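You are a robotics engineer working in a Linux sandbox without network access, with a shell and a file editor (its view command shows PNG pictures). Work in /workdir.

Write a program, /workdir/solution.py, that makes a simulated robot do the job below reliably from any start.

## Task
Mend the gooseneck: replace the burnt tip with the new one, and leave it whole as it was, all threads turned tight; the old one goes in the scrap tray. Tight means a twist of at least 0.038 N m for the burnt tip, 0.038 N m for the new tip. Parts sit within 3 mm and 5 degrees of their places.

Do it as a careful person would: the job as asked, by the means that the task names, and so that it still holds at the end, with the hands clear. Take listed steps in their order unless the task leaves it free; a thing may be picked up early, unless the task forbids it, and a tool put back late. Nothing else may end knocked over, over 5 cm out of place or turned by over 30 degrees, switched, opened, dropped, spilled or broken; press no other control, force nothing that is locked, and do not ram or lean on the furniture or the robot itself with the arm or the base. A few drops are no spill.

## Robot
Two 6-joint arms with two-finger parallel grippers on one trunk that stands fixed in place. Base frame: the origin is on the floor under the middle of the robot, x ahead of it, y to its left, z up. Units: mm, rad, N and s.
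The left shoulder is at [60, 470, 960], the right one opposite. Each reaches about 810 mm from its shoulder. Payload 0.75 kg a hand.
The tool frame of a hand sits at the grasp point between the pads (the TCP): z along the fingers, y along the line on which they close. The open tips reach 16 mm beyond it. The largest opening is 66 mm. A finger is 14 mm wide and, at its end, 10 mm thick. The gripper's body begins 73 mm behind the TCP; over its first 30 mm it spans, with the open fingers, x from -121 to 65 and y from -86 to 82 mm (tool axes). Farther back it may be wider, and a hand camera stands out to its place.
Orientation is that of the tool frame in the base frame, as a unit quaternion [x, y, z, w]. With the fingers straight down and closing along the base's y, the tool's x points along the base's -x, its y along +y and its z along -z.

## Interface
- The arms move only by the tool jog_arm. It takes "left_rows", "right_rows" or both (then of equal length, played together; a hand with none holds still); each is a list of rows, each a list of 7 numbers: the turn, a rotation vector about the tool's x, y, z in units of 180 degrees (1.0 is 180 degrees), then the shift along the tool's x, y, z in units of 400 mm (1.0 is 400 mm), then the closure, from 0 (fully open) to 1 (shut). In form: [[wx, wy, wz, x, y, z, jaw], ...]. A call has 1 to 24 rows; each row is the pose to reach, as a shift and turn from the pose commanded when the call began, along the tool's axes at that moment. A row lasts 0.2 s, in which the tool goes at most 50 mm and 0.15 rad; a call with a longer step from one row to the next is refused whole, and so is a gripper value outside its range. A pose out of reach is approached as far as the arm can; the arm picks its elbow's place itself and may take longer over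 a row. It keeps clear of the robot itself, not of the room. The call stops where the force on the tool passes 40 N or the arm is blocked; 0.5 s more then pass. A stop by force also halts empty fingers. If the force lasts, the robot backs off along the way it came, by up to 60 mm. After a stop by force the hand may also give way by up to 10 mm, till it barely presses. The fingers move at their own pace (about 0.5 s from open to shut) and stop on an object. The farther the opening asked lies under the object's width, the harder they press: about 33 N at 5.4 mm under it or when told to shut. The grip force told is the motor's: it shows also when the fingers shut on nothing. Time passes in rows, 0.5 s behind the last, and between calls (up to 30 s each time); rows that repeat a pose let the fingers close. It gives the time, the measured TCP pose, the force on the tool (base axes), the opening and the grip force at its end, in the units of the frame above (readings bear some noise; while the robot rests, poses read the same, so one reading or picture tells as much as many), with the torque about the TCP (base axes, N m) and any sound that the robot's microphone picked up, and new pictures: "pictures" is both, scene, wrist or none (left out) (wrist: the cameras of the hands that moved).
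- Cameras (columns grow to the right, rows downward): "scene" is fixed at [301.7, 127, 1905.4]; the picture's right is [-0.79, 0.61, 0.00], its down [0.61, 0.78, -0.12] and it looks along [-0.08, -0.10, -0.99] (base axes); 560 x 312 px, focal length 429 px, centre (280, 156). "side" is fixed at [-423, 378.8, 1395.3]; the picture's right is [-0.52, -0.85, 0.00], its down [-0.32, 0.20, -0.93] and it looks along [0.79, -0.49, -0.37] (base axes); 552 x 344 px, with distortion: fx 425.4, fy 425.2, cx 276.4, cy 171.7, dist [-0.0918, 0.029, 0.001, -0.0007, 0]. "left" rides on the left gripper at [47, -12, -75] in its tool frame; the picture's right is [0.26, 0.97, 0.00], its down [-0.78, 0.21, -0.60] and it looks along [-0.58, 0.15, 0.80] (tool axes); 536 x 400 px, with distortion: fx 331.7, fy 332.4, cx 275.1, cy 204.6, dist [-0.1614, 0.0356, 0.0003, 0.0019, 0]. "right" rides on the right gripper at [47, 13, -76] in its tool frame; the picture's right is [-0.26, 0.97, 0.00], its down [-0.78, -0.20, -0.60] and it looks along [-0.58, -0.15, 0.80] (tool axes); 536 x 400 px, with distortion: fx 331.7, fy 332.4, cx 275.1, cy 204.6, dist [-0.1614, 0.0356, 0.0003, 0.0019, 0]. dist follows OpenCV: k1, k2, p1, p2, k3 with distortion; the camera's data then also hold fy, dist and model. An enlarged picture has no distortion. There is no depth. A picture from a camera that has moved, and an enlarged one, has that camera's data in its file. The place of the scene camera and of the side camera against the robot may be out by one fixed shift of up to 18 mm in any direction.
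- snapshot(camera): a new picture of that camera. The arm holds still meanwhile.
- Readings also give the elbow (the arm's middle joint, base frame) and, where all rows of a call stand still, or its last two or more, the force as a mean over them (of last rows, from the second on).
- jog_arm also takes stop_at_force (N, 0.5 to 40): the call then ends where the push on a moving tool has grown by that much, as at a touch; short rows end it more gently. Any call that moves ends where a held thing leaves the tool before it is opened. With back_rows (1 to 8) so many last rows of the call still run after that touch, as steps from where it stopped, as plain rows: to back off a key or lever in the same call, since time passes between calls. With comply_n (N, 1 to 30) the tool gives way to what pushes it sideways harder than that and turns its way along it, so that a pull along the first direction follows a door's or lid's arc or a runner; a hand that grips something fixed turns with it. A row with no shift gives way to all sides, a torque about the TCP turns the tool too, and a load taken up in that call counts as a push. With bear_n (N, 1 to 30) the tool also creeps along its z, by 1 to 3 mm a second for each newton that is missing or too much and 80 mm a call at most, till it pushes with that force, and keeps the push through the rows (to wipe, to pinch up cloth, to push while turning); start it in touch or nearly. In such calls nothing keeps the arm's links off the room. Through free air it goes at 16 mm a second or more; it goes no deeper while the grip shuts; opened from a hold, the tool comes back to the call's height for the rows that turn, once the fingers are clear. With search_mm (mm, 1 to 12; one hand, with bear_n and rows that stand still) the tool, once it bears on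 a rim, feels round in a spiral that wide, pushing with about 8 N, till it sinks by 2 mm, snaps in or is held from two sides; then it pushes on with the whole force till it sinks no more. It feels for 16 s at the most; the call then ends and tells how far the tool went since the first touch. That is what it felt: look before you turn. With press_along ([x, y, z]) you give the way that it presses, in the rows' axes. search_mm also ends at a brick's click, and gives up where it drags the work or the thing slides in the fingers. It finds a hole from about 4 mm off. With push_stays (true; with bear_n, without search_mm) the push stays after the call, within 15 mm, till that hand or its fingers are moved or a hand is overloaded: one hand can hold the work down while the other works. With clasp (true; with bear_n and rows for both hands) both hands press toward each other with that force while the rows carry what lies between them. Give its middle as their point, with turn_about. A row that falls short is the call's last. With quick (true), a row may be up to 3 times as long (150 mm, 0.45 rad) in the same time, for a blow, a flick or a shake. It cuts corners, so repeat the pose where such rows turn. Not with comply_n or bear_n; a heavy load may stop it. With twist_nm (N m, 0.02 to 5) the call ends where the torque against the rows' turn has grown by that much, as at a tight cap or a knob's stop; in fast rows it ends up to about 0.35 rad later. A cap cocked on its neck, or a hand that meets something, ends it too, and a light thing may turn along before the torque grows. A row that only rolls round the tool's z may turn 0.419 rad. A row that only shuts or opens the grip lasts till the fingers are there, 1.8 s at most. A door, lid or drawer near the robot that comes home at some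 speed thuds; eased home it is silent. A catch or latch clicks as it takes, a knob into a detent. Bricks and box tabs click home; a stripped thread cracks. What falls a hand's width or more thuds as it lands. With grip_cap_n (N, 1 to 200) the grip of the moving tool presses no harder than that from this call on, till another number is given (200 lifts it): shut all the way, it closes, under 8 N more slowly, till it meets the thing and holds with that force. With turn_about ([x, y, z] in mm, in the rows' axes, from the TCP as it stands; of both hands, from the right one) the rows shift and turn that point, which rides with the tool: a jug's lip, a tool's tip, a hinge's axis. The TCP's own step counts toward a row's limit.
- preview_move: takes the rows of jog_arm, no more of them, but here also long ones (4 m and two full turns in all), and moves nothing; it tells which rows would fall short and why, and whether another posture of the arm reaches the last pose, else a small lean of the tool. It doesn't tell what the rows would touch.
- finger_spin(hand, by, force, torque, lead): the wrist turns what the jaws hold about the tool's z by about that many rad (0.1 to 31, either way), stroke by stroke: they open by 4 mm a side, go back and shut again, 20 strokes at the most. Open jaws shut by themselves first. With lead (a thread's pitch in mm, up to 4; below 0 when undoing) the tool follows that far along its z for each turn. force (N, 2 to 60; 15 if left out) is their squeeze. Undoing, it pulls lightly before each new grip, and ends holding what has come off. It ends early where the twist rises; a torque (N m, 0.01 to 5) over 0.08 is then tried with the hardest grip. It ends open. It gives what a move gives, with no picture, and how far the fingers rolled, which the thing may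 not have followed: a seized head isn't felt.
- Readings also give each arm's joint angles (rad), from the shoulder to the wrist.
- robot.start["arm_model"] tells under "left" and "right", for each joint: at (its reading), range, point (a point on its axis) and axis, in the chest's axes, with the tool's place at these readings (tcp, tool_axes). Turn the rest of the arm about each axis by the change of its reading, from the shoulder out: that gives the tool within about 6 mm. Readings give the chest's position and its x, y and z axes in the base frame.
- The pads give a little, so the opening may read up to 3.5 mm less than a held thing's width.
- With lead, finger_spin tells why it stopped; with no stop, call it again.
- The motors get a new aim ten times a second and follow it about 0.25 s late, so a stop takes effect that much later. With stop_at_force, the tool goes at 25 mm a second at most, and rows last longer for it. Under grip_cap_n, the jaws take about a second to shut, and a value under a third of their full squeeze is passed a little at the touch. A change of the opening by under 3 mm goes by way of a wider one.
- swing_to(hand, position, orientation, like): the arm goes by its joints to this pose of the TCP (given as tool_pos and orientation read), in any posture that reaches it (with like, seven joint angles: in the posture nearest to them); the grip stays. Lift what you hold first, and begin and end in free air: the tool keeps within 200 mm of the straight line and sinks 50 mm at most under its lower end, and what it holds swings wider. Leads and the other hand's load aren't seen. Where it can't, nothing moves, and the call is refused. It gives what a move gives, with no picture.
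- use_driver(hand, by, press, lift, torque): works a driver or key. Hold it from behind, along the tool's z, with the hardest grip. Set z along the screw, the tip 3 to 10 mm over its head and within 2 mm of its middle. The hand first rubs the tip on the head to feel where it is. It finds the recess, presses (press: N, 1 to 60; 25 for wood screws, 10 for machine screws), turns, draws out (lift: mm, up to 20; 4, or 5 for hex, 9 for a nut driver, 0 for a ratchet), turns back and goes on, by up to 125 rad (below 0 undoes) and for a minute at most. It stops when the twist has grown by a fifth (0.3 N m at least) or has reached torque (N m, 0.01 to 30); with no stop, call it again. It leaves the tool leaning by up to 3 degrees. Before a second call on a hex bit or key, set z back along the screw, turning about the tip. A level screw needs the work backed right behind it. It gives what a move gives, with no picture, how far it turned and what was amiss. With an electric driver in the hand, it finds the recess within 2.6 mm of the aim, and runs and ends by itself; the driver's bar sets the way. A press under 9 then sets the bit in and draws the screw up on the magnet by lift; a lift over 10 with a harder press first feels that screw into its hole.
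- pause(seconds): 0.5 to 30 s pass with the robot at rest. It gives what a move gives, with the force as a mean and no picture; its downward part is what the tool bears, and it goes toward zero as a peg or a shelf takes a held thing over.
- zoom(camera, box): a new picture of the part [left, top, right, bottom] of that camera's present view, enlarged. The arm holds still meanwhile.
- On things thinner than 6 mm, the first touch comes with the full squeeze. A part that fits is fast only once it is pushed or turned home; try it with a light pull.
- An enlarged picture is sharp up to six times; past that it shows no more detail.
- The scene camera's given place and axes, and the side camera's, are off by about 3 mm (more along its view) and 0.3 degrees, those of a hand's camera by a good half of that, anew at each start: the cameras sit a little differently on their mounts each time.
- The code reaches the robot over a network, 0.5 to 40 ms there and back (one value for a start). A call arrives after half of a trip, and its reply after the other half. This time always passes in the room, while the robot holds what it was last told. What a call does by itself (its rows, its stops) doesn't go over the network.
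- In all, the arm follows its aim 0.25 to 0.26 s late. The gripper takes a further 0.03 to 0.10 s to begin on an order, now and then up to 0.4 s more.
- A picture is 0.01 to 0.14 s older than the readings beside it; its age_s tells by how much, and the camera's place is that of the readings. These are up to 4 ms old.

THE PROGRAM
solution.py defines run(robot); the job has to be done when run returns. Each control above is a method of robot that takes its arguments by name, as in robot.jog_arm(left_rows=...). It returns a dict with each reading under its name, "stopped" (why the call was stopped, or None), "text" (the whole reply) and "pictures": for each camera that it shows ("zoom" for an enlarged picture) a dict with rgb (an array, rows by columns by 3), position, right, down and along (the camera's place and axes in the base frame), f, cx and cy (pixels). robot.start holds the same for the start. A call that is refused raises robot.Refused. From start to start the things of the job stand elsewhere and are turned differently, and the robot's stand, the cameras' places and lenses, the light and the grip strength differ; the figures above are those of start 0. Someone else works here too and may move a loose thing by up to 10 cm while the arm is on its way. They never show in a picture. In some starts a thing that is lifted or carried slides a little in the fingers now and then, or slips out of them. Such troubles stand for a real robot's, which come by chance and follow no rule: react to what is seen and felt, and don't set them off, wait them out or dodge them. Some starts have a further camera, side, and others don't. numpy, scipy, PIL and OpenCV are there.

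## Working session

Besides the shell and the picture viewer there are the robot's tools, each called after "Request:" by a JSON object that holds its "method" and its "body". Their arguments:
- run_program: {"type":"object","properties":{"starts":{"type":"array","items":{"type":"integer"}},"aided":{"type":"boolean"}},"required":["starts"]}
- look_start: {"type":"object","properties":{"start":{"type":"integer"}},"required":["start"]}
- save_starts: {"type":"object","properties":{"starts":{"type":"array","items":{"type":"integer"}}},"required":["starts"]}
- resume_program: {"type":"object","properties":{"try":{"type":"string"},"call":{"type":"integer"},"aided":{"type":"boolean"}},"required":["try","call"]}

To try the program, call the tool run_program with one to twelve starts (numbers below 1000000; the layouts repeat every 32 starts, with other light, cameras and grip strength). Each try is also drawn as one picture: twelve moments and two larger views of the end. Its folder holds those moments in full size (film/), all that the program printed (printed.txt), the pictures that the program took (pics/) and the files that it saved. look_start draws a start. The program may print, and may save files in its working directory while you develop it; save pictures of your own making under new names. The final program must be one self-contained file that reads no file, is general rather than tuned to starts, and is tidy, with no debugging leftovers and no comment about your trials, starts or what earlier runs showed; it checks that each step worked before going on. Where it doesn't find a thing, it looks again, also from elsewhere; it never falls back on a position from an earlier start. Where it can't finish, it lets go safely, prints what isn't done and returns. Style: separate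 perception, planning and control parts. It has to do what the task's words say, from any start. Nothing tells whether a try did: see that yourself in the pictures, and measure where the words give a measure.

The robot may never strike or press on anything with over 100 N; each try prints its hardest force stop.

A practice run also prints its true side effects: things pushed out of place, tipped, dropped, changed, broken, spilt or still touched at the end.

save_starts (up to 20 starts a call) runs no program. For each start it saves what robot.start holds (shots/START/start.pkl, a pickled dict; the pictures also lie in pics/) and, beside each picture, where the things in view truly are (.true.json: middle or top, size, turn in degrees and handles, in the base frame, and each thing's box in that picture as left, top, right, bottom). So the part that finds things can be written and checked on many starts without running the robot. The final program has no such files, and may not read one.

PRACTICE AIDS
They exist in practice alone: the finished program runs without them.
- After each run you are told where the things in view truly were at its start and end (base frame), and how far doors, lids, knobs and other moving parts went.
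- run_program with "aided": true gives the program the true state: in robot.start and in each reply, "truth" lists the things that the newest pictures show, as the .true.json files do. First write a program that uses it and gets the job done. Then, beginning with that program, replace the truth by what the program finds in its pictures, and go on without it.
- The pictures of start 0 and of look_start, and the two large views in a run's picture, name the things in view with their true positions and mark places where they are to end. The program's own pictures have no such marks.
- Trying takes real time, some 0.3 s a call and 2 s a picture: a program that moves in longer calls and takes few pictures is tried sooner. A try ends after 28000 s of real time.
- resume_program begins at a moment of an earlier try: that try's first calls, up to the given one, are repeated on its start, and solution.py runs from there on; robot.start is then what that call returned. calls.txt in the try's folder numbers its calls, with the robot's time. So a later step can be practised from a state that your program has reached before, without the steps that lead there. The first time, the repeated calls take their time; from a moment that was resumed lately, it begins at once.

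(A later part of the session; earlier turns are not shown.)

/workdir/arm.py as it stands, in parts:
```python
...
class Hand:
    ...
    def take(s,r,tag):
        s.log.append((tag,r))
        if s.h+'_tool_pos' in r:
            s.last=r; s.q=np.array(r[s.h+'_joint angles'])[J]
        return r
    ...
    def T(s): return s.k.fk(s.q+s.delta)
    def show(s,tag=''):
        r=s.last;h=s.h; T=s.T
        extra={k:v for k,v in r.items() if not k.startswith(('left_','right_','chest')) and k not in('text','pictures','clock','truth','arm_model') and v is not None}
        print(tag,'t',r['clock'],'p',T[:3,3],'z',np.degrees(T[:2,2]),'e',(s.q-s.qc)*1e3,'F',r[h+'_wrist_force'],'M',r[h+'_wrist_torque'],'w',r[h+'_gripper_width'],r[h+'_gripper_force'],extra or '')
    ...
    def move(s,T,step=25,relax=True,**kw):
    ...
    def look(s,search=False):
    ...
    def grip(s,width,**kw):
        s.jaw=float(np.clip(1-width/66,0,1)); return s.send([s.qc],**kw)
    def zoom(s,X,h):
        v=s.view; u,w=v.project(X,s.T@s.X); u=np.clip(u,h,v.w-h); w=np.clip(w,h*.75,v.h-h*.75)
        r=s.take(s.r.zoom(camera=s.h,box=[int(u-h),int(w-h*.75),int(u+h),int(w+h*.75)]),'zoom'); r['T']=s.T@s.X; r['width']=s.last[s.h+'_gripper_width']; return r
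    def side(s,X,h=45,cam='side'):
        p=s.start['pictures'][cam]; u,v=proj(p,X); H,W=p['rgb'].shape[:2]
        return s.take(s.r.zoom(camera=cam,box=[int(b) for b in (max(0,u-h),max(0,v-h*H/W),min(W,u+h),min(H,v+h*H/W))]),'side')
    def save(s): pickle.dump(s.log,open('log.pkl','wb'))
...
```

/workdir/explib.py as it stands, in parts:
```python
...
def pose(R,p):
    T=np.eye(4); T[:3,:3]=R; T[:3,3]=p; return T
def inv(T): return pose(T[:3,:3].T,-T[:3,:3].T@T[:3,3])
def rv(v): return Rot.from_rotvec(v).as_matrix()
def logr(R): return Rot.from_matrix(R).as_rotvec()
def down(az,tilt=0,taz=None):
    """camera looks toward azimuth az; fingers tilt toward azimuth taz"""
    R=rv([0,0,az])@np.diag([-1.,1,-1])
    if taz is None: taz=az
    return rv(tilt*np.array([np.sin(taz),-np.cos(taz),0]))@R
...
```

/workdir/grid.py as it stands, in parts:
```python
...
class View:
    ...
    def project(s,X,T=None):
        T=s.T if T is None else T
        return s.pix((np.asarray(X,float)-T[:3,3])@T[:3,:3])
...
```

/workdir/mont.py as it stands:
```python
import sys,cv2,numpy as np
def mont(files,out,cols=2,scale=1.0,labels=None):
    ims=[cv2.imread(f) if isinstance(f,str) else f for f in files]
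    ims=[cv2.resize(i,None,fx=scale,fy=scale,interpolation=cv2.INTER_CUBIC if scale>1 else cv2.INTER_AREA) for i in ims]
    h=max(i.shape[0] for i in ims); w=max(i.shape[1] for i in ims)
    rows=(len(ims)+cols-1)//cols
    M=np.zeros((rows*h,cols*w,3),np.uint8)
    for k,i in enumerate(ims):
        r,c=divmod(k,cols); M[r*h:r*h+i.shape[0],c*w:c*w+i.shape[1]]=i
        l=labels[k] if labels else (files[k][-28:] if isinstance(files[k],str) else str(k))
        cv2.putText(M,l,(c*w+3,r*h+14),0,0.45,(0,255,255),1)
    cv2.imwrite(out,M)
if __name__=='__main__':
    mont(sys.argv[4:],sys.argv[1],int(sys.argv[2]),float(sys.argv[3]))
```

```bash
cd /workdir; grep -v settle runs/007_start5/printed.txt | sed 's/{"right joints allow.*//' | cut -c1-170  | head -32; python3 mont.py v/a.png 3 1 $(ls runs/007_start5/pics/*.png | tail -6)
```

```text
back t 92.2 p [350.7 -99.2 995.3] z [ 0.2 -0. ] e [ 2.  24.7  6.9 -3.2 -1.5  1.5] F [2.4, 3.4, 2.7] M [-0.14, 0.12, -0.03] w 19.6 0.1 
shut t 93.2 p [349.  -98.4 994.7] z [ 0.  -0.1] e [ 5.  24.7  8.9 -1.2 -1.5  4.5] F [1.3, 2.6, 2.2] M [0.01, 0.15, -0.04] w 8.3 33.1 
small t 94.3 p [349.  -98.4 994.7] z [ 0.  -0.1] e [ 5.  24.7  8.9 -1.2 -1.5 13.5] F [-0.8, -2.1, 0.5] M [0.2, -0.07, -0.07] w 8.3 32.9 
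2806.0
small t 95.4 p [348.7 -98.2 994.7] z [-0.1  0. ] e [ 5.  24.7  8.9  0.8 -1.5  9.5] F [-2.3, 0.2, -0.7] M [0.16, -0.08, -0.08] w 8.3 32.9 
2702.0
small t 96.5 p [348.3 -98.4 995.6] z [-0.1  0. ] e [ 5.  22.7  8.9  1.8  0.5  6.5] F [-1.5, -1.3, 0.4] M [0.04, -0.06, -0.05] w 8.3 32.8 
2599.0
small t 97.7 p [347.9 -98.2 995.6] z [-0.2  0.1] e [ 5.  22.7  8.9  3.8  0.5  5.5] F [-2.0, 1.8, 1.7] M [-0.02, -0.11, -0.03] w 8.3 32.8 
2498.0
stroke t 101.0 p [349.7 -99.8 996.6] z [ 0. -0.] e [ 2.  21.1 12.  -1.2 -1.9  6. ] F [-0.7, 0.8, -0.5] M [-0.06, 0.06, 0.01] w 8.3 33.0 
-2894.0 11.966499328613281
pull t 101.7 p [349.6 -99.9 996.3] z [-0.2 -0.3] e [  5.2  29.   27.6  -2.5 -13.2  -2.5] F [-2.3, -3.0, -13.9] M [0.2, -0.21, 0.03] w 8.3 32.8 
back t 108.2 p [ 351.3 -100.8  995.6] z [ 0.  -0.1] e [-0.8 24.9 13.9 -2.9 -6.6 -4.2] F [2.6, 2.1, -0.7] M [-0.01, -0.04, -0.02] w 19.5 0.0 
shut t 109.2 p [349.3 -99.4 995.6] z [-0.2 -0. ] e [ 3.2 24.9 13.9  0.1 -5.6 -4.2] F [-0.1, 1.8, 0.3] M [0.13, -0.18, 0.01] w 8.6 32.8 
stroke t 112.8 p [349.2 -99.8 996.2] z [-0.2 -0.1] e [ 3.1 25.2 14.9 -0.9 -5.   3. ] F [-1.1, -1.0, -8.9] M [0.08, -0.14, -0.04] w 8.6 33.9 
-2897.0 7.848254919052124
pull t 113.5 p [ 349.4 -100.2  996.8] z [-0.1 -0.2] e [  3.9  37.8  34.4  -1.  -18.6  -1.8] F [-3.1, -1.1, -22.0] M [0.37, -0.15, 0.02] w 8.6 33.2 
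back t 120.0 p [349.9 -99.6 997.4] z [-0.1 -0.2] e [ 1.9 29.5 13.7 -3.2 -5.2 -2.6] F [-0.3, 0.3, -1.3] M [0.09, -0.01, -0.01] w 19.5 0.0 
shut t 120.9 p [348.6 -98.7 998.3] z [-0.2 -0. ] e [ 3.9 27.5 13.7 -0.2 -5.2 -2.6] F [0.4, 0.6, 0.6] M [0.0, -0.04, -0.03] w 8.6 32.9 
stroke t 124.5 p [349.3 -99.7 998.9] z [-0.2 -0.1] e [ 1.9 27.8 14.9 -1.2 -4.6  8. ] F [1.0, 1.4, -4.6] M [-0.07, -0.01, 0.0] w 8.6 32.9 
-2892.0 7.428865432739258
pull t 125.2 p [ 348.8 -100.3  999.8] z [-0.3 -0.3] e [  5.1  42.   34.9   0.2 -15.5  -4.2] F [-3.9, -3.0, -22.8] M [0.3, -0.13, 0.04] w 8.7 33.0 
back t 131.7 p [ 350.4  -99.  1002.2] z [0.3 0.3] e [ 3.1 26.7 13.7 -2.7 -7.3  5.1] F [3.2, 5.4, 2.1] M [-0.12, 0.13, 0.0] w 19.9 0.0 
shut t 132.6 p [ 349.1  -98.1 1003.1] z [0.3 0.5] e [ 5.1 24.7 13.7  0.3 -7.3  3.1] F [-0.1, 0.5, 0.4] M [0.21, -0.08, -0.02] w 8.7 32.9 
stroke t 136.2 p [ 350.1  -99.3 1003.7] z [0.3 0.4] e [ 3.1 25.  14.8 -2.7 -6.8 11. ] F [-1.5, -0.5, -8.5] M [0.0, 0.09, -0.02] w 8.9 32.9 
-2889.0 7.449813604354858
pull t 136.9 p [ 349.9  -99.4 1003.7] z [-0.6 -0.3] e [  4.3  27.4  26.7   2.2 -11.9  -2.6] F [-4.0, -5.1, -14.2] M [0.24, -0.26, 0.01] w 8.9 33.5 
back t 143.4 p [ 351.6  -99.9 1003.7] z [0.2 0.4] e [-0.9 31.1  7.3 -1.2 -4.  -4.5] F [4.8, 5.7, 1.4] M [-0.14, 0.16, -0.01] w 19.5 0.1 
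shut t 144.3 p [ 349.3  -98.2 1004.6] z [0.3 0.5] e [ 5.1 29.1  7.3 -1.2 -4.  -2.5] F [0.8, 2.9, -0.3] M [0.22, 0.04, -0.02] w 8.8 33.0 
stroke t 147.9 p [ 350.2  -99.8 1005.3] z [0.2 0.5] e [ 1.1 27.4 11.5 -0.2 -5.5  1. ] F [-1.4, -0.3, -2.2] M [0.12, -0.1, -0.04] w 8.8 33.0 
-2899.0 6.8961522579193115
```

View /workdir/v/a.png

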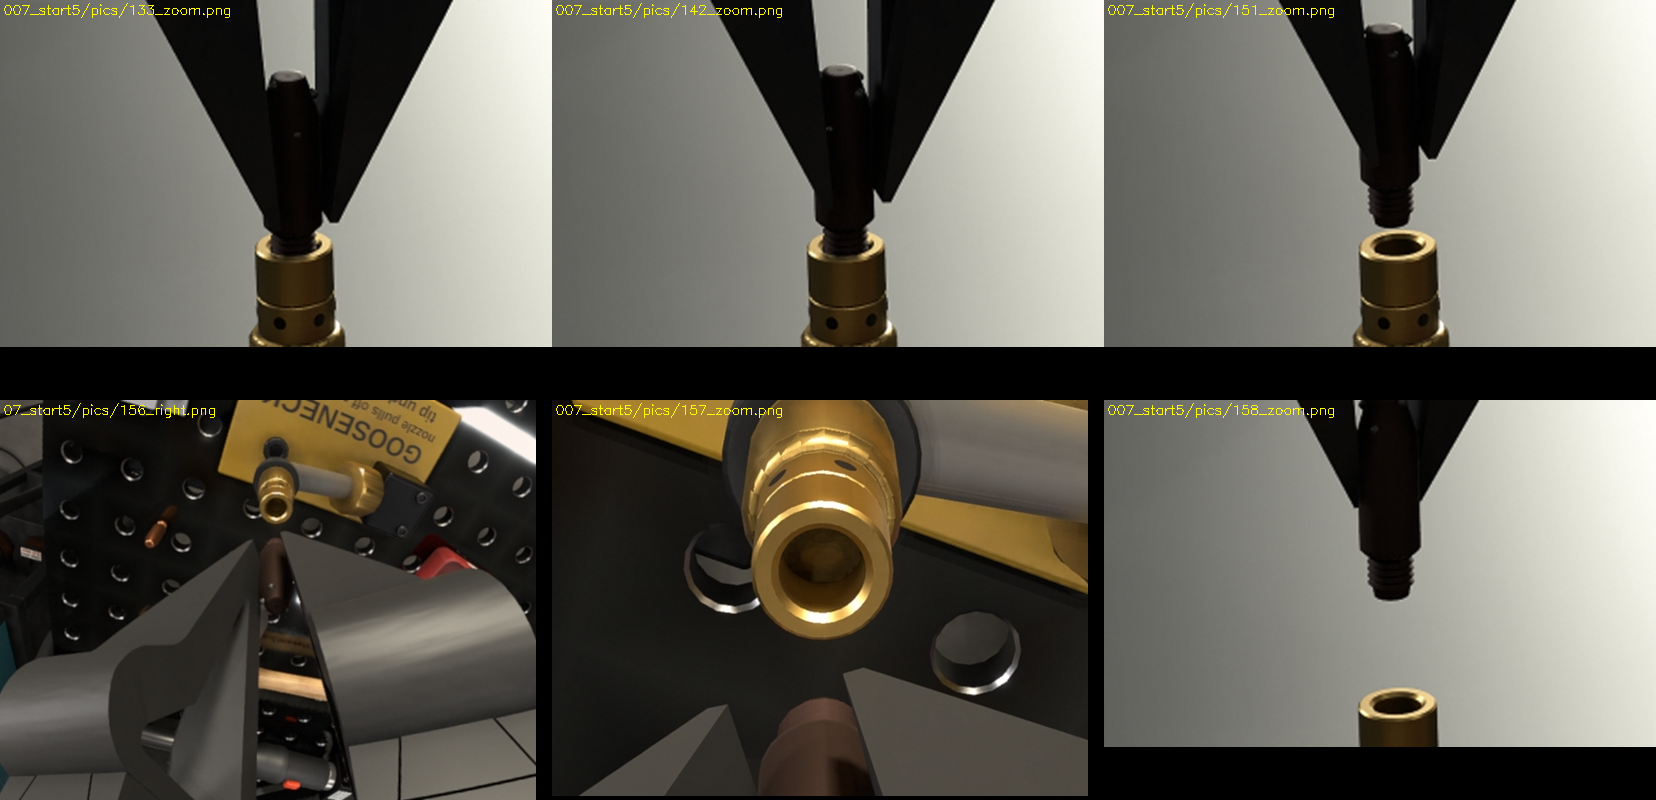

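```bash
cd /workdir; cat > solution.py <<'E'
import sys; sys.path.insert(0,'/workdir')
from arm import *
def run(robot):
    a=Hand(robot,'right')
    try: go(a)
    finally: a.save()
def go(a):
    a.look()
    a.move(pose(down(0.0),[250,-150,1080])); a.look()
    a.move(pose(down(np.pi*.9),[200,-150,980])); a.look()
    for w in (66,44,22,0):
        a.grip(w); a.grip(w); a.show(); r=a.take(a.r.snapshot(camera='right'),'fsnap'); r['width']=a.last['right_gripper_width']
        for sg in (-1,1):
            if w or sg>0: a.zoom((a.T@[0,sg*w/2,8,1])[:3],45)
    a.grip(66)
    a.move(pose(down(0.0),[350,-150,1080])); a.look()
    for az in (0,np.pi/2):
        a.move(pose(down(az+np.arctan2(-150-a.start['pictures']['side']['position'][1],350-a.start['pictures']['side']['position'][0])),[350,-150,1080])); a.look()
        r=a.side([350,-150,1160],100); r['T']=a.T
        r=a.side([350,-150,1160],100,'scene'); r['T']=a.T
E
```

```text
(no output)
```

Request:
{"method": "run_program", "body": {"starts": [5]}}

```text
start 5: the program crashed; ended at 34 s after 35 calls; force stops 0; side effects: none; picture: runs/008_start5/film.png
truly, at the start (base frame, mm): new tip middle [439.0, -168.0, 868.0], turned -96.0 degrees; push-on nozzle middle [350.0, -100.0, 975.0], turned -90.0 degrees; burnt tip middle [350.0, -100.0, 986.0], turned -90.0 degrees; scrap top [416.0, 105.0, 854.0], turned -99.0 degrees; scrap tray middle [416.0, 105.0, 862.0], turned -99.0 degrees; wire brush middle [560.0, -50.0, 870.0], turned -85.0 degrees; steel test strip middle [575.0, 200.0, 853.0], turned -95.0 degrees
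truly, at the end (base frame, mm): new tip middle [439.0, -168.0, 868.0], turned -96.0 degrees; push-on nozzle middle [350.0, -100.0, 975.0], turned -90.0 degrees; burnt tip middle [350.0, -100.0, 986.0], turned -90.0 degrees; scrap top [416.0, 105.0, 854.0], turned -99.0 degrees; wire brush middle [560.0, -50.0, 870.0], turned -85.0 degrees; scrap tray middle [416.0, 105.0, 862.0], turned -99.0 degrees; steel test strip middle [575.0, 200.0, 853.0], turned -95.0 degrees
hift [ 3.9 -4.1  3.1] [-1.5  1.1 -1. ] tcp [ 262.4 -132.7 1156.2] delta [-15.2  11.4 -25.4   3.5  45.6   4.2]
  look n 362 mad 0.10 shift [-0.4 -1.  -0.9] [ 0.  -0.1  0.1] tcp [ 249.3 -150.1 1078.2] delta [-15.6   7.3 -17.3   3.   40.5   1.7]
look failed [-38.8  -2.4  -5.8]
 t 12.7 p [ 199.8 -151.2  978.5] z [-0.2 -0.2] e [-0.  19.4 11.7  0.6  1.9 -4.1] F [-1.0, -2.4, -2.1] M [0.12, -0.07, 0.02] w 66.1 0.1 {"right joints allow a turn about the tool's z of": [4.712, -1.396]}
 t 14.4 p [ 199.8 -151.2  978.5] z [-0.2 -0.2] e [-0.  19.4 11.7  0.6  1.9 -4.1] F [0.5, 1.0, -0.3] M [-0.09, 0.1, -0.01] w 44.3 0.0 {"right joints allow a turn about the tool's z of": [4.712, -1.396]}
 t 16.1 p [ 199.8 -151.2  979.2] z [-0.1 -0.1] e [-0.  17.4 11.7  0.6  1.9 -4.1] F [0.8, 0.9, 0.2] M [-0.09, 0.09, 0.0] w 22.0 0.1 {"right joints allow a turn about the tool's z of": [4.712, -1.396]}
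 t 17.8 p [ 200.  -150.7  979.8] z [-0.1 -0. ] e [-0.  17.4  9.7  0.6  1.9 -4.1] F [0.8, 0.3, -0.2] M [-0.11, 0.11, 0.0] w 0.0 25.4 {"right joints allow a turn about the tool's z of": [4.712, -1.396]}
  look n 400 mad 0.10 shift [-0.7  2.2 -0.3] [-0.2  0.2  0. ] tcp [ 349.9 -148.2 1080.3] delta [-11.   14.1 -26.    3.1  47.5   6.2]
  look n 162 mad 0.12 shift [4.4 0.8 0.6] [-0.2 -0.2 -0.1] tcp [ 355.6 -149.7 1078.9] delta [-15.6  28.7 -49.6  -1.5  56.8   3.1]
Traceback (most recent call last):
  File "solution.py", line 5, in run
    try: go(a)
         ~~^^^
  File "solution.py", line 18, in go
    a.move(pose(down(az+np.arctan2(-150-a.start['pictures']['side']['position'][1],350-a.start['pictures']['side']['position'][0])),[350,-150,1080])); a.look()
    ~~~~~~^^^^^^^^^^^^^^^^^^^^^^^^^^^^^^^^^^^^^^^^^^^^^^^^^^^^^^^^^^^^^^^^^^^^^^^^^^^^^^^^^^^^^^^^^^^^^^^^^^^^^^^^^^^^^^^^^^^^^^^^^^^^^^^^^^^^^^^^^^^
  File "/workdir/arm.py", line 43, in move
    r=s.send(qs,**kw)
  File "/workdir/arm.py", line 31, in send
    r=s.take(s.r.jog_arm(**{s.h+'_rows':rows},**kw),'jog'); s.qc=np.array(q)
             ~~~~~~~~~~~^^^^^^^^^^^^^^^^^^^^^^^^^^^
Refused: row 1 steps farther than a row can; nothing moved
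```

```bash
cd /workdir; ls runs/008_start5/pics/*.png | tr '\n' ' '; python3 mont.py v/a.png 3 1 $(ls runs/008_start5/pics/*zoom.png| head -7) $(ls runs/008_start5/pics/*right.png | sed -n '5p;7p')
```

```text
runs/008_start5/pics/000_left.png runs/008_start5/pics/000_right.png runs/008_start5/pics/000_scene.png runs/008_start5/pics/000_side.png runs/008_start5/pics/001_right.png runs/008_start5/pics/003_right.png runs/008_start5/pics/007_right.png runs/008_start5/pics/010_right.png runs/008_start5/pics/011_zoom.png runs/008_start5/pics/012_zoom.png runs/008_start5/pics/016_right.png runs/008_start5/pics/017_zoom.png runs/008_start5/pics/018_zoom.png runs/008_start5/pics/021_right.png runs/008_start5/pics/022_zoom.png runs/008_start5/pics/023_zoom.png runs/008_start5/pics/026_right.png runs/008_start5/pics/027_zoom.png runs/008_start5/pics/032_right.png runs/008_start5/pics/036_right.png runs/008_start5/pics/037_zoom.png runs/008_start5/pics/038_zoom.png 
```

View /workdir/v/a.png

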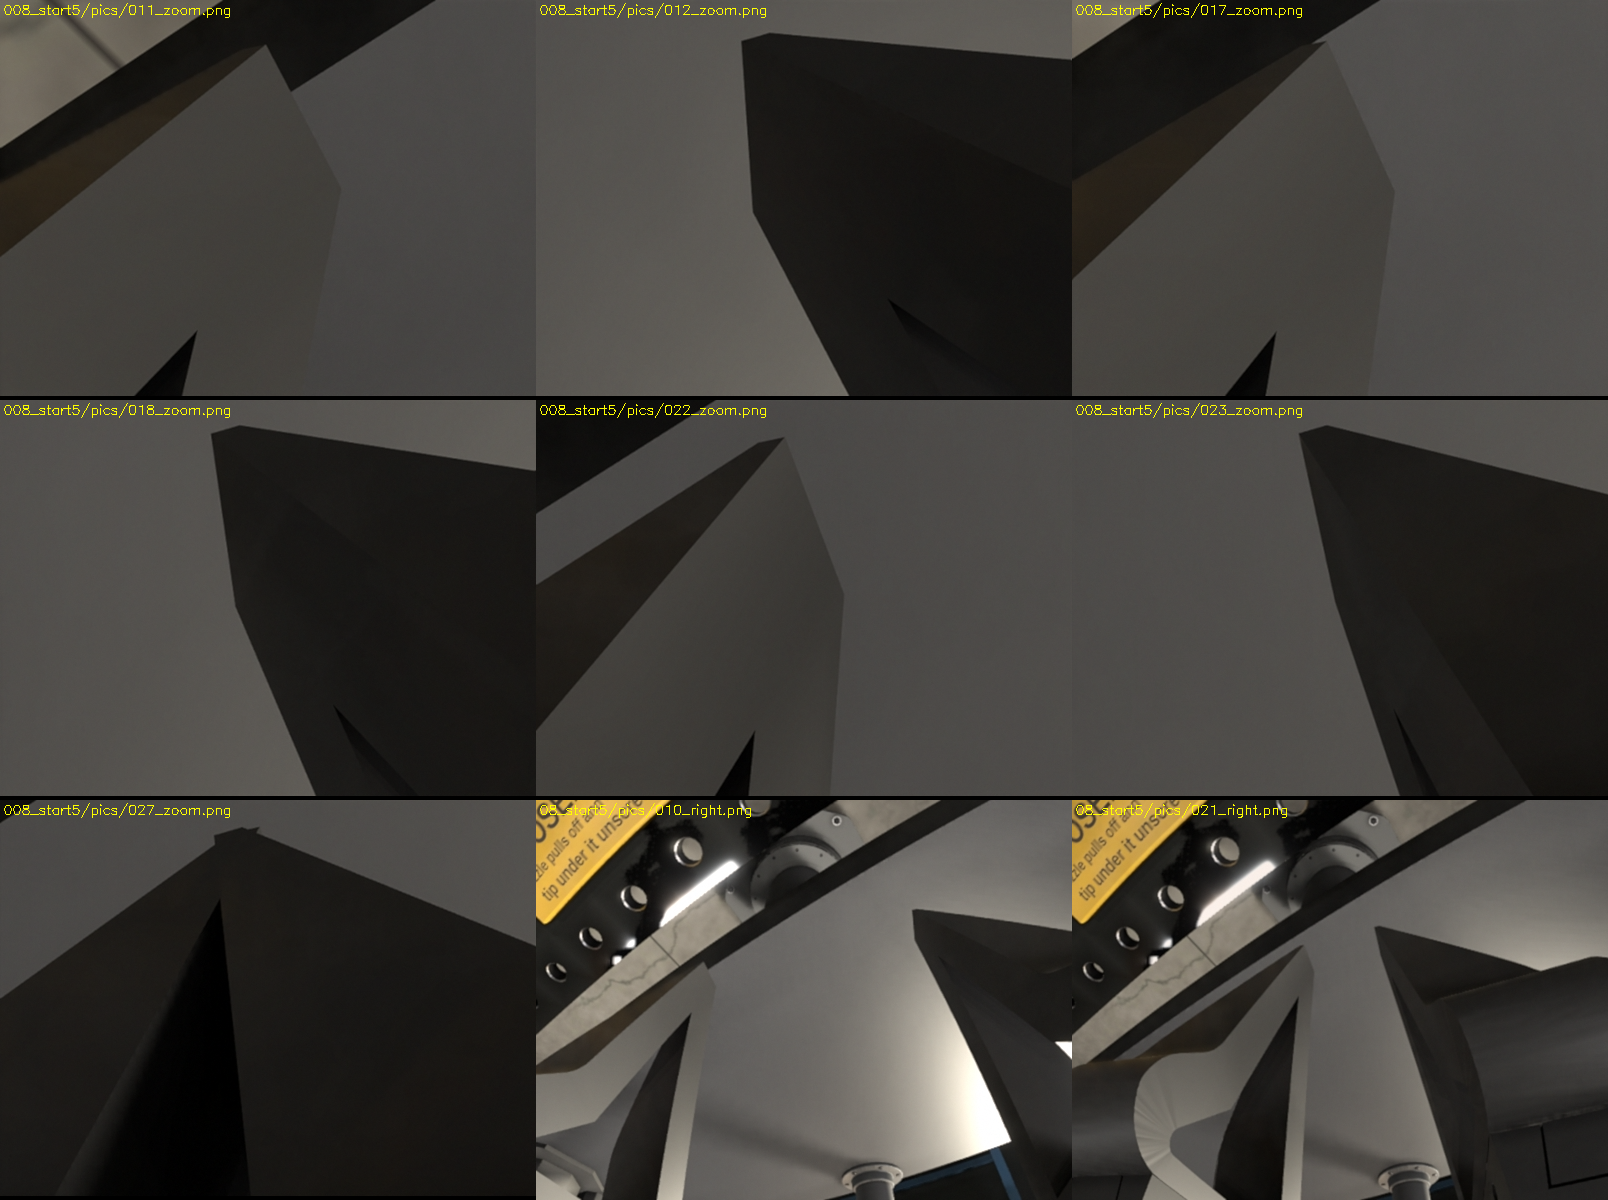

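```bash
cd /workdir; cat > t2.py <<'E'
from grid import *
from arm import *
log=pickle.load(open('runs/008_start5/log.pkl','rb'))
Z=[r for t,r in log if t=='zoom']
st=log[0][1]
X=inv(pose(Rot.from_quat(st['right_orientation']).as_matrix(),st['right_tool_pos']))@View(st['pictures']['right']).read
np.set_printoptions(precision=4); print(X); np.set_printoptions(precision=2)
pts=[dict(A=(266,44),B=(341,188),D=(197,330),o=(0,148),i=(0,256),f=(306,395)),dict(A=(205,41),C=(233,33),B=(216,211),D=(352,298),o=(535,59),i=(535,188),f=(313,395)),
dict(A=(255,40),B=(322,191),D=(204,331),i=(0,280),f=(295,395)),dict(A=(211,34),C=(239,25),B=(235,206),D=(334,305),o=(535,71),f=(316,395)),
dict(A=(248,37),C=(222,43),B=(308,195),D=(219,330),o=(0,185),i=(0,330),f=(294,395)),dict(A=(227,33),C=(255,25),B=(263,201),D=(322,308),o=(535,93),i=(458,395),f=(326,395))]
pts[0].pop('o')
def res(x,show=False):
    cam=pose(rv(x[3:6]*1e-3)@X[:3,:3],x[:3]); ax,ay,cy,dx,dy,dz,bz,k1,k2,k3,k4=x[6:]
    out=list(x[3:6]*.3)
    for k,(r,p) in enumerate(zip(Z,pts)):
        v=View(r['pictures']['zoom'],cam); sg=(-1,1)[k%2]; w=r['width']/2
        M=dict(A=(ax,ay,16),B=(-ax,ay,16+bz*0),C=(ax,cy,16),D=(dx,dy,dz))
        f=lambda m:v.project([m[0],sg*(w+m[1]),m[2]])
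        L=dict(o=('C',(k3,k4,-1)),i=('A',(k1,k2,-1)),f=('B',(-k1,k2,-1)))
        for n,uv in p.items():
            if n in M: e=f(M[n])-uv; out+=list(e)
            else:
                a=f(M[L[n][0]]); b=f(np.array(M[L[n][0]])+10*np.array(L[n][1])); t=(b-a)/np.linalg.norm(b-a); d=uv-a; e=d[0]*t[1]-d[1]*t[0]; out.append(e)
            if show: print(n,np.round(e,1),end=' ')
        if show: print()
    return np.array(out+[bz])
r=least_squares(res,[47,13,-76,0,0,0,3,0,1,0,0,0,0,.3,0,.3,.5]); res(r.x,True); print(r.x); print(np.sqrt(np.diag(np.linalg.inv(r.jac.T@r.jac))))
E
python3 t2.py
```

```text
[[ -0.2567  -0.7745  -0.5782  46.5273]
 [  0.9665  -0.206   -0.1532  12.8849]
 [ -0.0004  -0.5981   0.8014 -75.5816]
 [  0.       0.       0.       1.    ]]
A [ 0.7 -0.2] B [4.3 0.4] D [-0.5  1.7] i 2.0 f 6.2 
A [-4.9  1.2] C [-3.2  1.8] B [-4.2  2.3] D [-1.3 -0.1] o 0.4 i -2.8 f -0.7 
A [-1.6  0.2] B [1.7 0.9] D [-0.7  1.2] i 3.1 f 2.0 
A [ 0.4 -0.3] C [2.4 1.3] B [1.5 0.6] D [ 2.3 -1.7] o -2.0 f -4.3 
A [ 0.8 -1.3] C [-0.7 -0.4] B [ 1.4 -1.2] D [ 2.9 -0.8] o -1.1 i -2.3 f -0.2 
A [0.  0.9] C [1.3 1.6] B [1.8 0.9] D [-0.4 -0.6] o 0.7 i 3.5 f -4.0 
[ 49.62  11.86 -75.01 -15.08 -37.12  -4.86   5.19   0.02   1.57  -0.04   1.66  -2.75   0.     0.25   0.09   0.25   0.42]
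[0.19 0.09 0.19 0.81 2.34 0.59 0.02 0.03 0.04 0.08 0.04 0.14 1.   0.   0.   0.01 0.01]
```

```bash
cd /workdir; sed -i 's/out=list(x\[3:6\]\*.3)/out=list(x[3:6]*3)/; s/w=r\[.width.\]\/2/w=r["width"]\/2*(1+sc)+dw[k\/\/2]/; s/k1,k2,k3,k4=x\[6:\]/k1,k2,k3,k4,sc,*dw=x[6:]/; s/out+\[bz\]/out+[bz]+[10*d for d in dw]/; s/,.3,.5\])/,.3,.5,0,0,0,0])/' t2.py; python3 t2.py | tail -8
```

```text
A [ 8.  -1.2] B [10.   1.4] D [0.1 0.4] i 3.1 f 14.7 
A [-4.1  1.5] C [-1.5  1.8] B [-0.8  5. ] D [0.2 0.7] o 0.3 i -1.1 f -8.9 
A [ 6.2 -1. ] B [8.6 1.8] D [0.7 0. ] i 5.1 f 7.5 
A [-2.1  0.9] C [0.8 2.2] B [1.3 4. ] D [-0.9 -0.2] o -0.5 f -6.0 
A [ 3.6 -1.2] C [ 1.5 -0.2] B [4.1 0.9] D [-1.3 -0.3] o -0.0 i 7.0 f 7.8 
A [1.7 1.1] C [3.7 1.6] B [4.8 3.4] D [ 0.2 -0.4] o 0.2 i 11.2 f -6.6 
[ 4.83  1.36  6.36 -3.94 -1.47  0.7   0.54  0.    0.17 -0.06  0.18 14.04  0.    0.21  0.09  0.21  0.43 -0.9   0.01 -0.01  0.01]
[32.47  9.13 64.82  0.29  0.33  0.27  3.62  0.15  1.13  0.4   1.25 13.15  1.    0.    0.    0.01  0.01  0.7   0.1   0.1   0.1 ]
```

```bash
cd /workdir; sed -i 's/out+\[bz\]/out+[bz,sc*1e4]/' t2.py; python3 t2.py | tail -8;  sed -i 's/x\[3:6\]\*3)/x[3:6]*.01)/' t2.py; python3 t2.py | tail -8; python3 - <<'E'
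import pickle,numpy as np
log=pickle.load(open('/workdir/runs/008_start5/log.pkl','rb'))
for t,r in log:
    if t=='zoom': p=r['pictures']['zoom']; print(p['f'],p['cx'],p['cy'],p['rgb'].shape,p['along'],r['width'])
E
```

```text
A [ 8.  -1.2] B [10.   1.4] D [0.1 0.4] i 3.1 f 14.7 
A [-4.2  1.5] C [-1.6  1.8] B [-0.8  5. ] D [0.2 0.7] o 0.3 i -1.1 f -8.8 
A [ 6.2 -1. ] B [8.6 1.9] D [0.6 0.1] i 5.1 f 7.6 
A [-2.   0.9] C [0.8 2.2] B [1.4 4. ] D [-0.8 -0.2] o -0.5 f -6.1 
A [ 3.6 -1.2] C [ 1.6 -0.2] B [4.1 0.9] D [-1.3 -0.3] o -0.0 i 7.0 f 7.8 
A [1.6 1.1] C [3.6 1.6] B [4.8 3.4] D [ 0.1 -0.3] o 0.2 i 11.2 f -6.5 
[ 46.55  13.09 -76.93  -3.94  -1.47   0.7    5.19   0.01   1.6   -0.58   1.78  -2.85  -0.     0.21   0.09   0.21   0.43  -0.     0.06  -0.11   0.06]
[0.3  0.09 0.61 0.29 0.33 0.27 0.04 0.16 0.17 0.07 0.17 0.17 1.   0.   0.   0.01 0.01 0.   0.09 0.06 0.09]
A [-3.1  0.6] B [ 3.1 -0.6] D [-0.7  1.1] i 1.2 f 3.0 
A [-1.4  0.3] C [-0.5  1.1] B [-2.   1.1] D [-0.   0.2] o 0.3 i -0.2 f -0.2 
A [-2.5  0.3] B [ 2.9 -0.6] D [0.6 0.4] i 1.5 f -2.2 
A [-0.8 -0. ] C [0.4 1.7] B [-0.   0.1] D [ 0.4 -0.8] o -0.9 f -1.9 
A [-1.1 -0.9] C [-1.8 -0.3] B [ 1.  -2.2] D [ 1.  -0.6] o -0.3 i -1.0 f -1.2 
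A [-0.8  1. ] C [-0.4  1.9] B [1.3 0.1] D [ 0.1 -0.5] o 0.3 i 1.2 f -4.7 
[ 52.13  12.34 -72.72 -10.44 -69.43  -3.03   5.22  -0.08   1.41   0.17   1.69  -2.11  -0.     0.27   0.1    0.27   0.45  -0.     0.04  -0.08   0.04]
[0.43 0.14 0.63 0.94 3.47 0.66 0.04 0.16 0.17 0.08 0.17 0.18 1.   0.   0.   0.01 0.02 0.   0.09 0.06 0.09]
1851.0 879.4 288.7 (396, 536, 3) [-0.4985  0.3312 -0.8011] 66.1
1800.5 -356.6 567.7 (396, 536, 3) [-0.4985  0.3313 -0.8011] 66.1
1882.6 692.6 335.1 (396, 536, 3) [-0.4981  0.3317 -0.8012] 44.3
1880.0 -155.9 529.1 (396, 536, 3) [-0.4981  0.3317 -0.8012] 44.3
1898.9 496.4 381.9 (396, 536, 3) [-0.4977  0.3321 -0.8013] 22.0
1890.8 71.0 478.9 (396, 536, 3) [-0.4977  0.3321 -0.8013] 22.0
1935.1 286.7 433.8 (396, 536, 3) [-0.4973  0.3325 -0.8013] 0.0
```

```bash
cd /workdir; python3 - <<'E'
s=open('t2.py').read()
s=s[:s.index('def res')]+'''
def res(x,show=False):
    cam=pose(X[:3,:3],[X[0,3],x[0],X[2,3]]); A=x[1:4];B=x[4:7];C=x[7:10];D=x[10:13]; ko=x[13:15];ki=x[15:17];kf=x[17:19]
    out=[]
    for k,(r,p) in enumerate(zip(Z,pts)):
        v=View(r['pictures']['zoom'],cam); sg=(-1,1)[k%2]; w=r['width']/2
        M=dict(A=A,B=B,C=C,D=D)
        f=lambda m:v.project([m[0],sg*(w+m[1]),m[2]])
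        L=dict(o=('C',(*ko,-1)),i=('A',(*ki,-1)),f=('B',(*kf,-1)))
        for n,uv in p.items():
            if n in M: e=f(M[n])-uv; out+=list(e)
            else:
                a=f(M[L[n][0]]); b=f(np.array(M[L[n][0]])+10*np.array(L[n][1])); t=(b-a)/np.linalg.norm(b-a); d=uv-a; e=d[0]*t[1]-d[1]*t[0]; out.append(e)
            if show: print(n,np.round(e,1),end=' ')
        if show: print()
    return np.array(out)
r=least_squares(res,[13,5,0,16,-5,0,16,5,1.5,16,0,1.6,-2,.2,.4,.2,.1,-.2,.1]); res(r.x,True); np.set_printoptions(precision=3); print(r.x); print(np.sqrt(np.diag(np.linalg.inv(r.jac.T@r.jac))))
'''
open('t3.py','w').write(s)
E
python3 t3.py
```

```text
[[ -0.2567  -0.7745  -0.5782  46.5273]
 [  0.9665  -0.206   -0.1532  12.8849]
 [ -0.0004  -0.5981   0.8014 -75.5816]
 [  0.       0.       0.       1.    ]]
A [ 0.8 -1.4] B [ 0.3 -1.5] D [ 1.1 -1.8] i -0.1 f 2.1 
A [0.4 1.2] C [0.5 0.6] B [1.8 2. ] D [-0.1  2.7] o 1.9 i 6.0 f 1.2 
A [-1.7 -0.5] B [-0.7 -0.8] D [-1.8 -0.9] i 3.2 f -0.8 
A [2.4 0.2] C [2.6 0.5] B [2.5 0.7] D [2.  0.6] o -1.0 f -1.4 
A [ 1.2 -1.7] C [ 0.8 -2.8] B [ 1.2 -2.8] D [-0.5 -1.4] o 1.3 i 3.0 f -2.0 
A [-0.6  1.6] C [-1.3  1.1] B [-1.7  1.4] D [-1.3  0.6] o 0.2 i -0.7 f -0.5 
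[13.358  5.921 -0.091 16.009 -3.815 -0.265 15.526  6.005  1.36  16.024 -0.46   1.767 -1.537  0.182  0.484  0.184  0.113 -0.409  0.113]
[0.016 0.068 0.04  0.147 0.086 0.041 0.153 0.109 0.047 0.241 0.072 0.039 0.111 0.008 0.017 0.002 0.001 0.015 0.006]
```

```bash
cd /workdir; cat > fing.py <<'E'
from grid import *
from grid2 import sample
import pickle
MOUNT={'right':1,'left':-1}
def nominal(h):
    s=MOUNT[h]
    z=np.array([-47,-12.5*s,65.3]); z=np.array([-0.5774,-0.1535*s,0.8019]); z/=np.linalg.norm(z)
    x=np.cross([0,0,1.],-z); x/=np.linalg.norm(x)
    return pose(np.c_[x,np.cross(z,x),z],[47.1,12.4*s,-75.7])
A=np.array([5.92,-0.09,16.0]);B=np.array([-3.82,-0.27,15.53]);C=np.array([6.0,1.36,16.02]);D=np.array([-0.46,1.77,-1.54])
ko=np.array([.182,.484,-1]);ki=np.array([.184,.113,-1]);kf=np.array([-.409,.113,-1])
EDGES=[(C,C+28*ko),(A,A+34*ki),(A,B),(B,B+40*kf),(D,D+20*ki),(D,D+24*kf)]
def finger_edges(w,edges=EDGES):
    P=[];Tn=[];id=[]
    for sg in (-1,1):
        for k,(a,b) in enumerate(edges):
            n=int(np.linalg.norm(b-a)); t=(np.arange(n)+.5)/n
            p=a+t[:,None]*(b-a)+[0,w/2,0]; P.append(p*[1,sg,1]); Tn.append(np.tile((b-a)*[1,sg,1]/np.linalg.norm(b-a),(n,1))); id+=[k+6*(sg>0)]*n
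    return np.concatenate(P),np.concatenate(Tn),np.array(id)
class Edges:
    def __init__(s,v,blur=0.8):
        g=np.sqrt(v.rgb.astype(np.float32)+4)*16
        g=cv2.GaussianBlur(g,(0,0),blur)
        s.g=np.concatenate([cv2.Sobel(g,cv2.CV_32F,1,0),cv2.Sobel(g,cv2.CV_32F,0,1)],-1)/8; s.w,s.h=v.w,v.h
    def across(s,uv,n):
        sh=uv.shape[:-1]; uv=uv.reshape(-1,2); ok=(uv>1).all(1)&(uv<[s.w-2,s.h-2]).all(1)
        uv=np.clip(uv,0,[s.w-1.01,s.h-1.01]); i=uv.astype(int); f=(uv-i).astype(np.float32); x,y=i.T; fx,fy=f[:,:1],f[:,1:]
        g=(s.g[y,x]*(1-fx)+s.g[y,x+1]*fx)*(1-fy)+(s.g[y+1,x]*(1-fx)+s.g[y+1,x+1]*fx)*fy
        g=(g*ok[:,None]).reshape(*sh,6); n=np.broadcast_to(n,(*sh,2))
        a=g[...,:3]*n[...,:1]+g[...,3:]*n[...,1:]; b=g[...,:3]*n[...,1:]-g[...,3:]*n[...,:1]
        return np.maximum(np.sqrt((a*a).mean(-1))-np.sqrt((b*b).mean(-1)),0)
def normals(v,P,Tn,T):
    p=v.project(P,T); t=v.project(P+Tn*.05,T)-p; n=np.stack([t[...,1],-t[...,0]],-1); return p,n/np.linalg.norm(n,axis=-1,keepdims=True)
def snap(E,p,n,span):
    s=np.arange(-span,span+.01,.5); G=E.across(p[:,None]+s[None,:,None]*n[:,None],n[:,None])
    pk=(G[:,1:-1]>=G[:,:-2])&(G[:,1:-1]>G[:,2:]); sc=np.where(pk,G[:,1:-1],0); sc=sc/(sc+2)*np.exp(-.5*(s[1:-1]/span)**2)
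    j=sc.argmax(1)+1; i=np.arange(len(j)); l,c,r=G[i,j-1],G[i,j],G[i,j+1]
    return s[j]+.25*(l-r)/np.minimum(l-2*c+r,-1e-6),np.where(sc.max(1)>0,c/(c+2),0)
def calib(views,X,w,edges=EDGES):
    P,Tn,id=finger_edges(w,edges); Es=[Edges(v) for v in views]; v=views[0]
    p,n=normals(v,P,Tn,X)
    Jp=np.stack([((v.project(P,X@pose(np.eye(3),e))-p)*n).sum(1) for e in np.eye(3)],1)
    s=np.arange(-40,40.01,.5); G=sum(g/(g+3) for g in (E.across(p[:,None]+s[None,:,None]*n[:,None],n[:,None]) for E in Es))/len(Es)
    k=np.arange(-6,6.01,.25); c=np.stack(np.meshgrid(k,k,np.arange(-6,6.01,.5)),-1).reshape(-1,3)
    sub=slice(None,None,2)
    idx=np.clip(np.rint((c@Jp[sub].T+40)*2).astype(int),0,len(s)-1)
    sc=G[sub][np.arange(idx.shape[1]),idx].mean(1); X=X@pose(np.eye(3),c[sc.argmax()])
    for span in (3,2,2):
        p,n=normals(v,P,Tn,X); S=[snap(E,p,n,span) for E in Es]; X0=X
        f=lambda x:X0@pose(rv([0,0,x[3]/50]),x[:3])
        r=least_squares(lambda x:np.r_[np.concatenate([(((v.project(P,f(x))-p)*n).sum(1)-o)*ww for o,ww in S]),x[3]*3],np.zeros(4),loss='cauchy',f_scale=.4); X=f(r.x)
    return X,sc.max(),S[0],id,p,n
if __name__=='__main__':
    np.set_printoptions(precision=2,suppress=True,linewidth=200); import mont
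    out={'left':[],'right':[]}; ims=[]; R=[]
    for i in range(32):
        s=pickle.load(open(f'shots/{i}/start.pkl','rb'))
        for h in out:
            v=View(s['pictures'][h]); Xg=inv(pose(Rot.from_quat(s[h+'_orientation']).as_matrix(),s[h+'_tool_pos']))@v.read
            X,sc,(o,w),id,p,n=calib([v],nominal(h),66.)
            out[h].append(np.r_[X[:3,3],Xg[:3,3],np.degrees(logr(Xg[:3,:3]@nominal(h)[:3,:3].T)),np.degrees(logr(X[:3,:3]@nominal(h)[:3,:3].T))[2],sc,np.median(abs(o[w>.4]))])
            R.append([np.median(o[(id==k)&(w>.4)]) if ((id==k)&(w>.4)).any() else np.nan for k in range(12)])
            if i in(0,6,11):
                im=cv2.resize(v.rgb[...,::-1],None,fx=1,fy=1).copy()
                for q in p: cv2.circle(im,tuple(np.rint(q).astype(int)),0,(0,255,0),-1)
                ims.append(im)
    for h in out: o=np.array(out[h]); print(h); print(o[:10]); print('mean',o.mean(0),'\nstd',o.std(0),'min sc',o[:,-2].min())
    print(np.nanmedian(np.array(R)[0::2],0),np.nanmedian(np.array(R)[1::2],0))
    mont.mont(ims,'v/a.png',3)
E
python3 fing.py
```

```text
left
[[ 45.4  -13.02 -75.35  47.38 -11.54 -75.44   0.04   0.02   0.04   0.11   0.61   0.33]
 [ 43.82 -12.3  -75.9   46.66 -11.7  -75.44   0.02   0.13   0.03  -0.06   0.56   0.29]
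 [ 43.99 -12.98 -75.41  47.23 -11.74 -75.49   0.09   0.14   0.03  -0.13   0.61   0.28]
 [ 42.52 -12.77 -74.4   46.85 -12.88 -75.49  -0.02   0.02   0.08   0.08   0.58   0.31]
 [ 48.5  -13.74 -80.14  47.18 -12.13 -75.7    0.07  -0.07   0.09  -0.07   0.6    0.32]
 [ 45.88 -13.85 -77.25  47.43 -13.37 -75.79  -0.01   0.12  -0.    -0.04   0.63   0.29]
 [ 42.81 -11.55 -76.1   46.96 -13.45 -75.56  -0.03   0.03   0.07  -0.1    0.61   0.23]
 [ 45.4  -13.4  -76.42  46.21 -12.6  -75.65   0.11   0.06  -0.03  -0.04   0.54   0.27]
 [ 41.49 -11.44 -72.92  47.43 -11.84 -75.55  -0.06   0.05   0.07  -0.07   0.64   0.34]
 [ 45.14 -13.2  -76.01  46.31 -12.39 -75.53  -0.08   0.14  -0.02   0.21   0.7    0.33]]
mean [ 44.49 -12.7  -75.54  47.17 -12.49 -75.54   0.01   0.06   0.04   0.02   0.61   0.31] 
std [1.67 0.99 1.71 0.42 0.6  0.14 0.07 0.07 0.05 0.1  0.04 0.05] min sc 0.5417103065839232
right
[[ 47.24  13.26 -76.96  47.22  12.15 -76.01   0.06   0.05  -0.04   0.01   0.63   0.26]
 [ 44.61  11.33 -73.59  47.69  12.34 -75.81   0.04   0.07  -0.09   0.05   0.65   0.28]
 [ 46.01  10.33 -74.02  47.73  12.27 -75.97   0.03   0.12  -0.02   0.13   0.62   0.3 ]
 [ 44.03  13.21 -74.96  47.08  13.24 -75.75   0.06   0.07  -0.02   0.15   0.65   0.39]
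 [ 46.01  12.59 -76.63  47.53  12.13 -75.5    0.06  -0.04  -0.02   0.21   0.66   0.3 ]
 [ 46.2   13.44 -75.04  46.53  12.88 -75.58  -0.01  -0.05  -0.01   0.17   0.6    0.31]
 [ 44.24  12.78 -73.99  46.41  12.79 -75.94  -0.05   0.04  -0.1    0.06   0.63   0.31]
 [ 43.99  10.51 -77.61  47.81  12.69 -75.62   0.     0.02  -0.15   0.1    0.65   0.26]
 [ 41.26  13.25 -72.67  47.55  12.14 -75.68   0.03  -0.01  -0.07  -0.05   0.54   0.3 ]
 [ 42.52  13.01 -73.86  47.58  12.75 -75.8   -0.     0.18  -0.09  -0.01   0.65   0.31]]
mean [ 44.61  12.42 -75.32  47.15  12.45 -75.72  -0.     0.05  -0.05   0.07   0.63   0.29] 
std [1.67 1.1  1.83 0.46 0.41 0.17 0.06 0.07 0.05 0.08 0.04 0.04] min sc 0.47310825202053186
[-0.06  0.13  0.15 -0.05 -0.35  0.12  0.1  -0.27 -0.84  0.39 -0.19  0.12] [-0.13  0.39  0.43 -0.39 -0.29 -0.27 -0.03  0.12 -0.09  0.03  0.01 -0.13]
```

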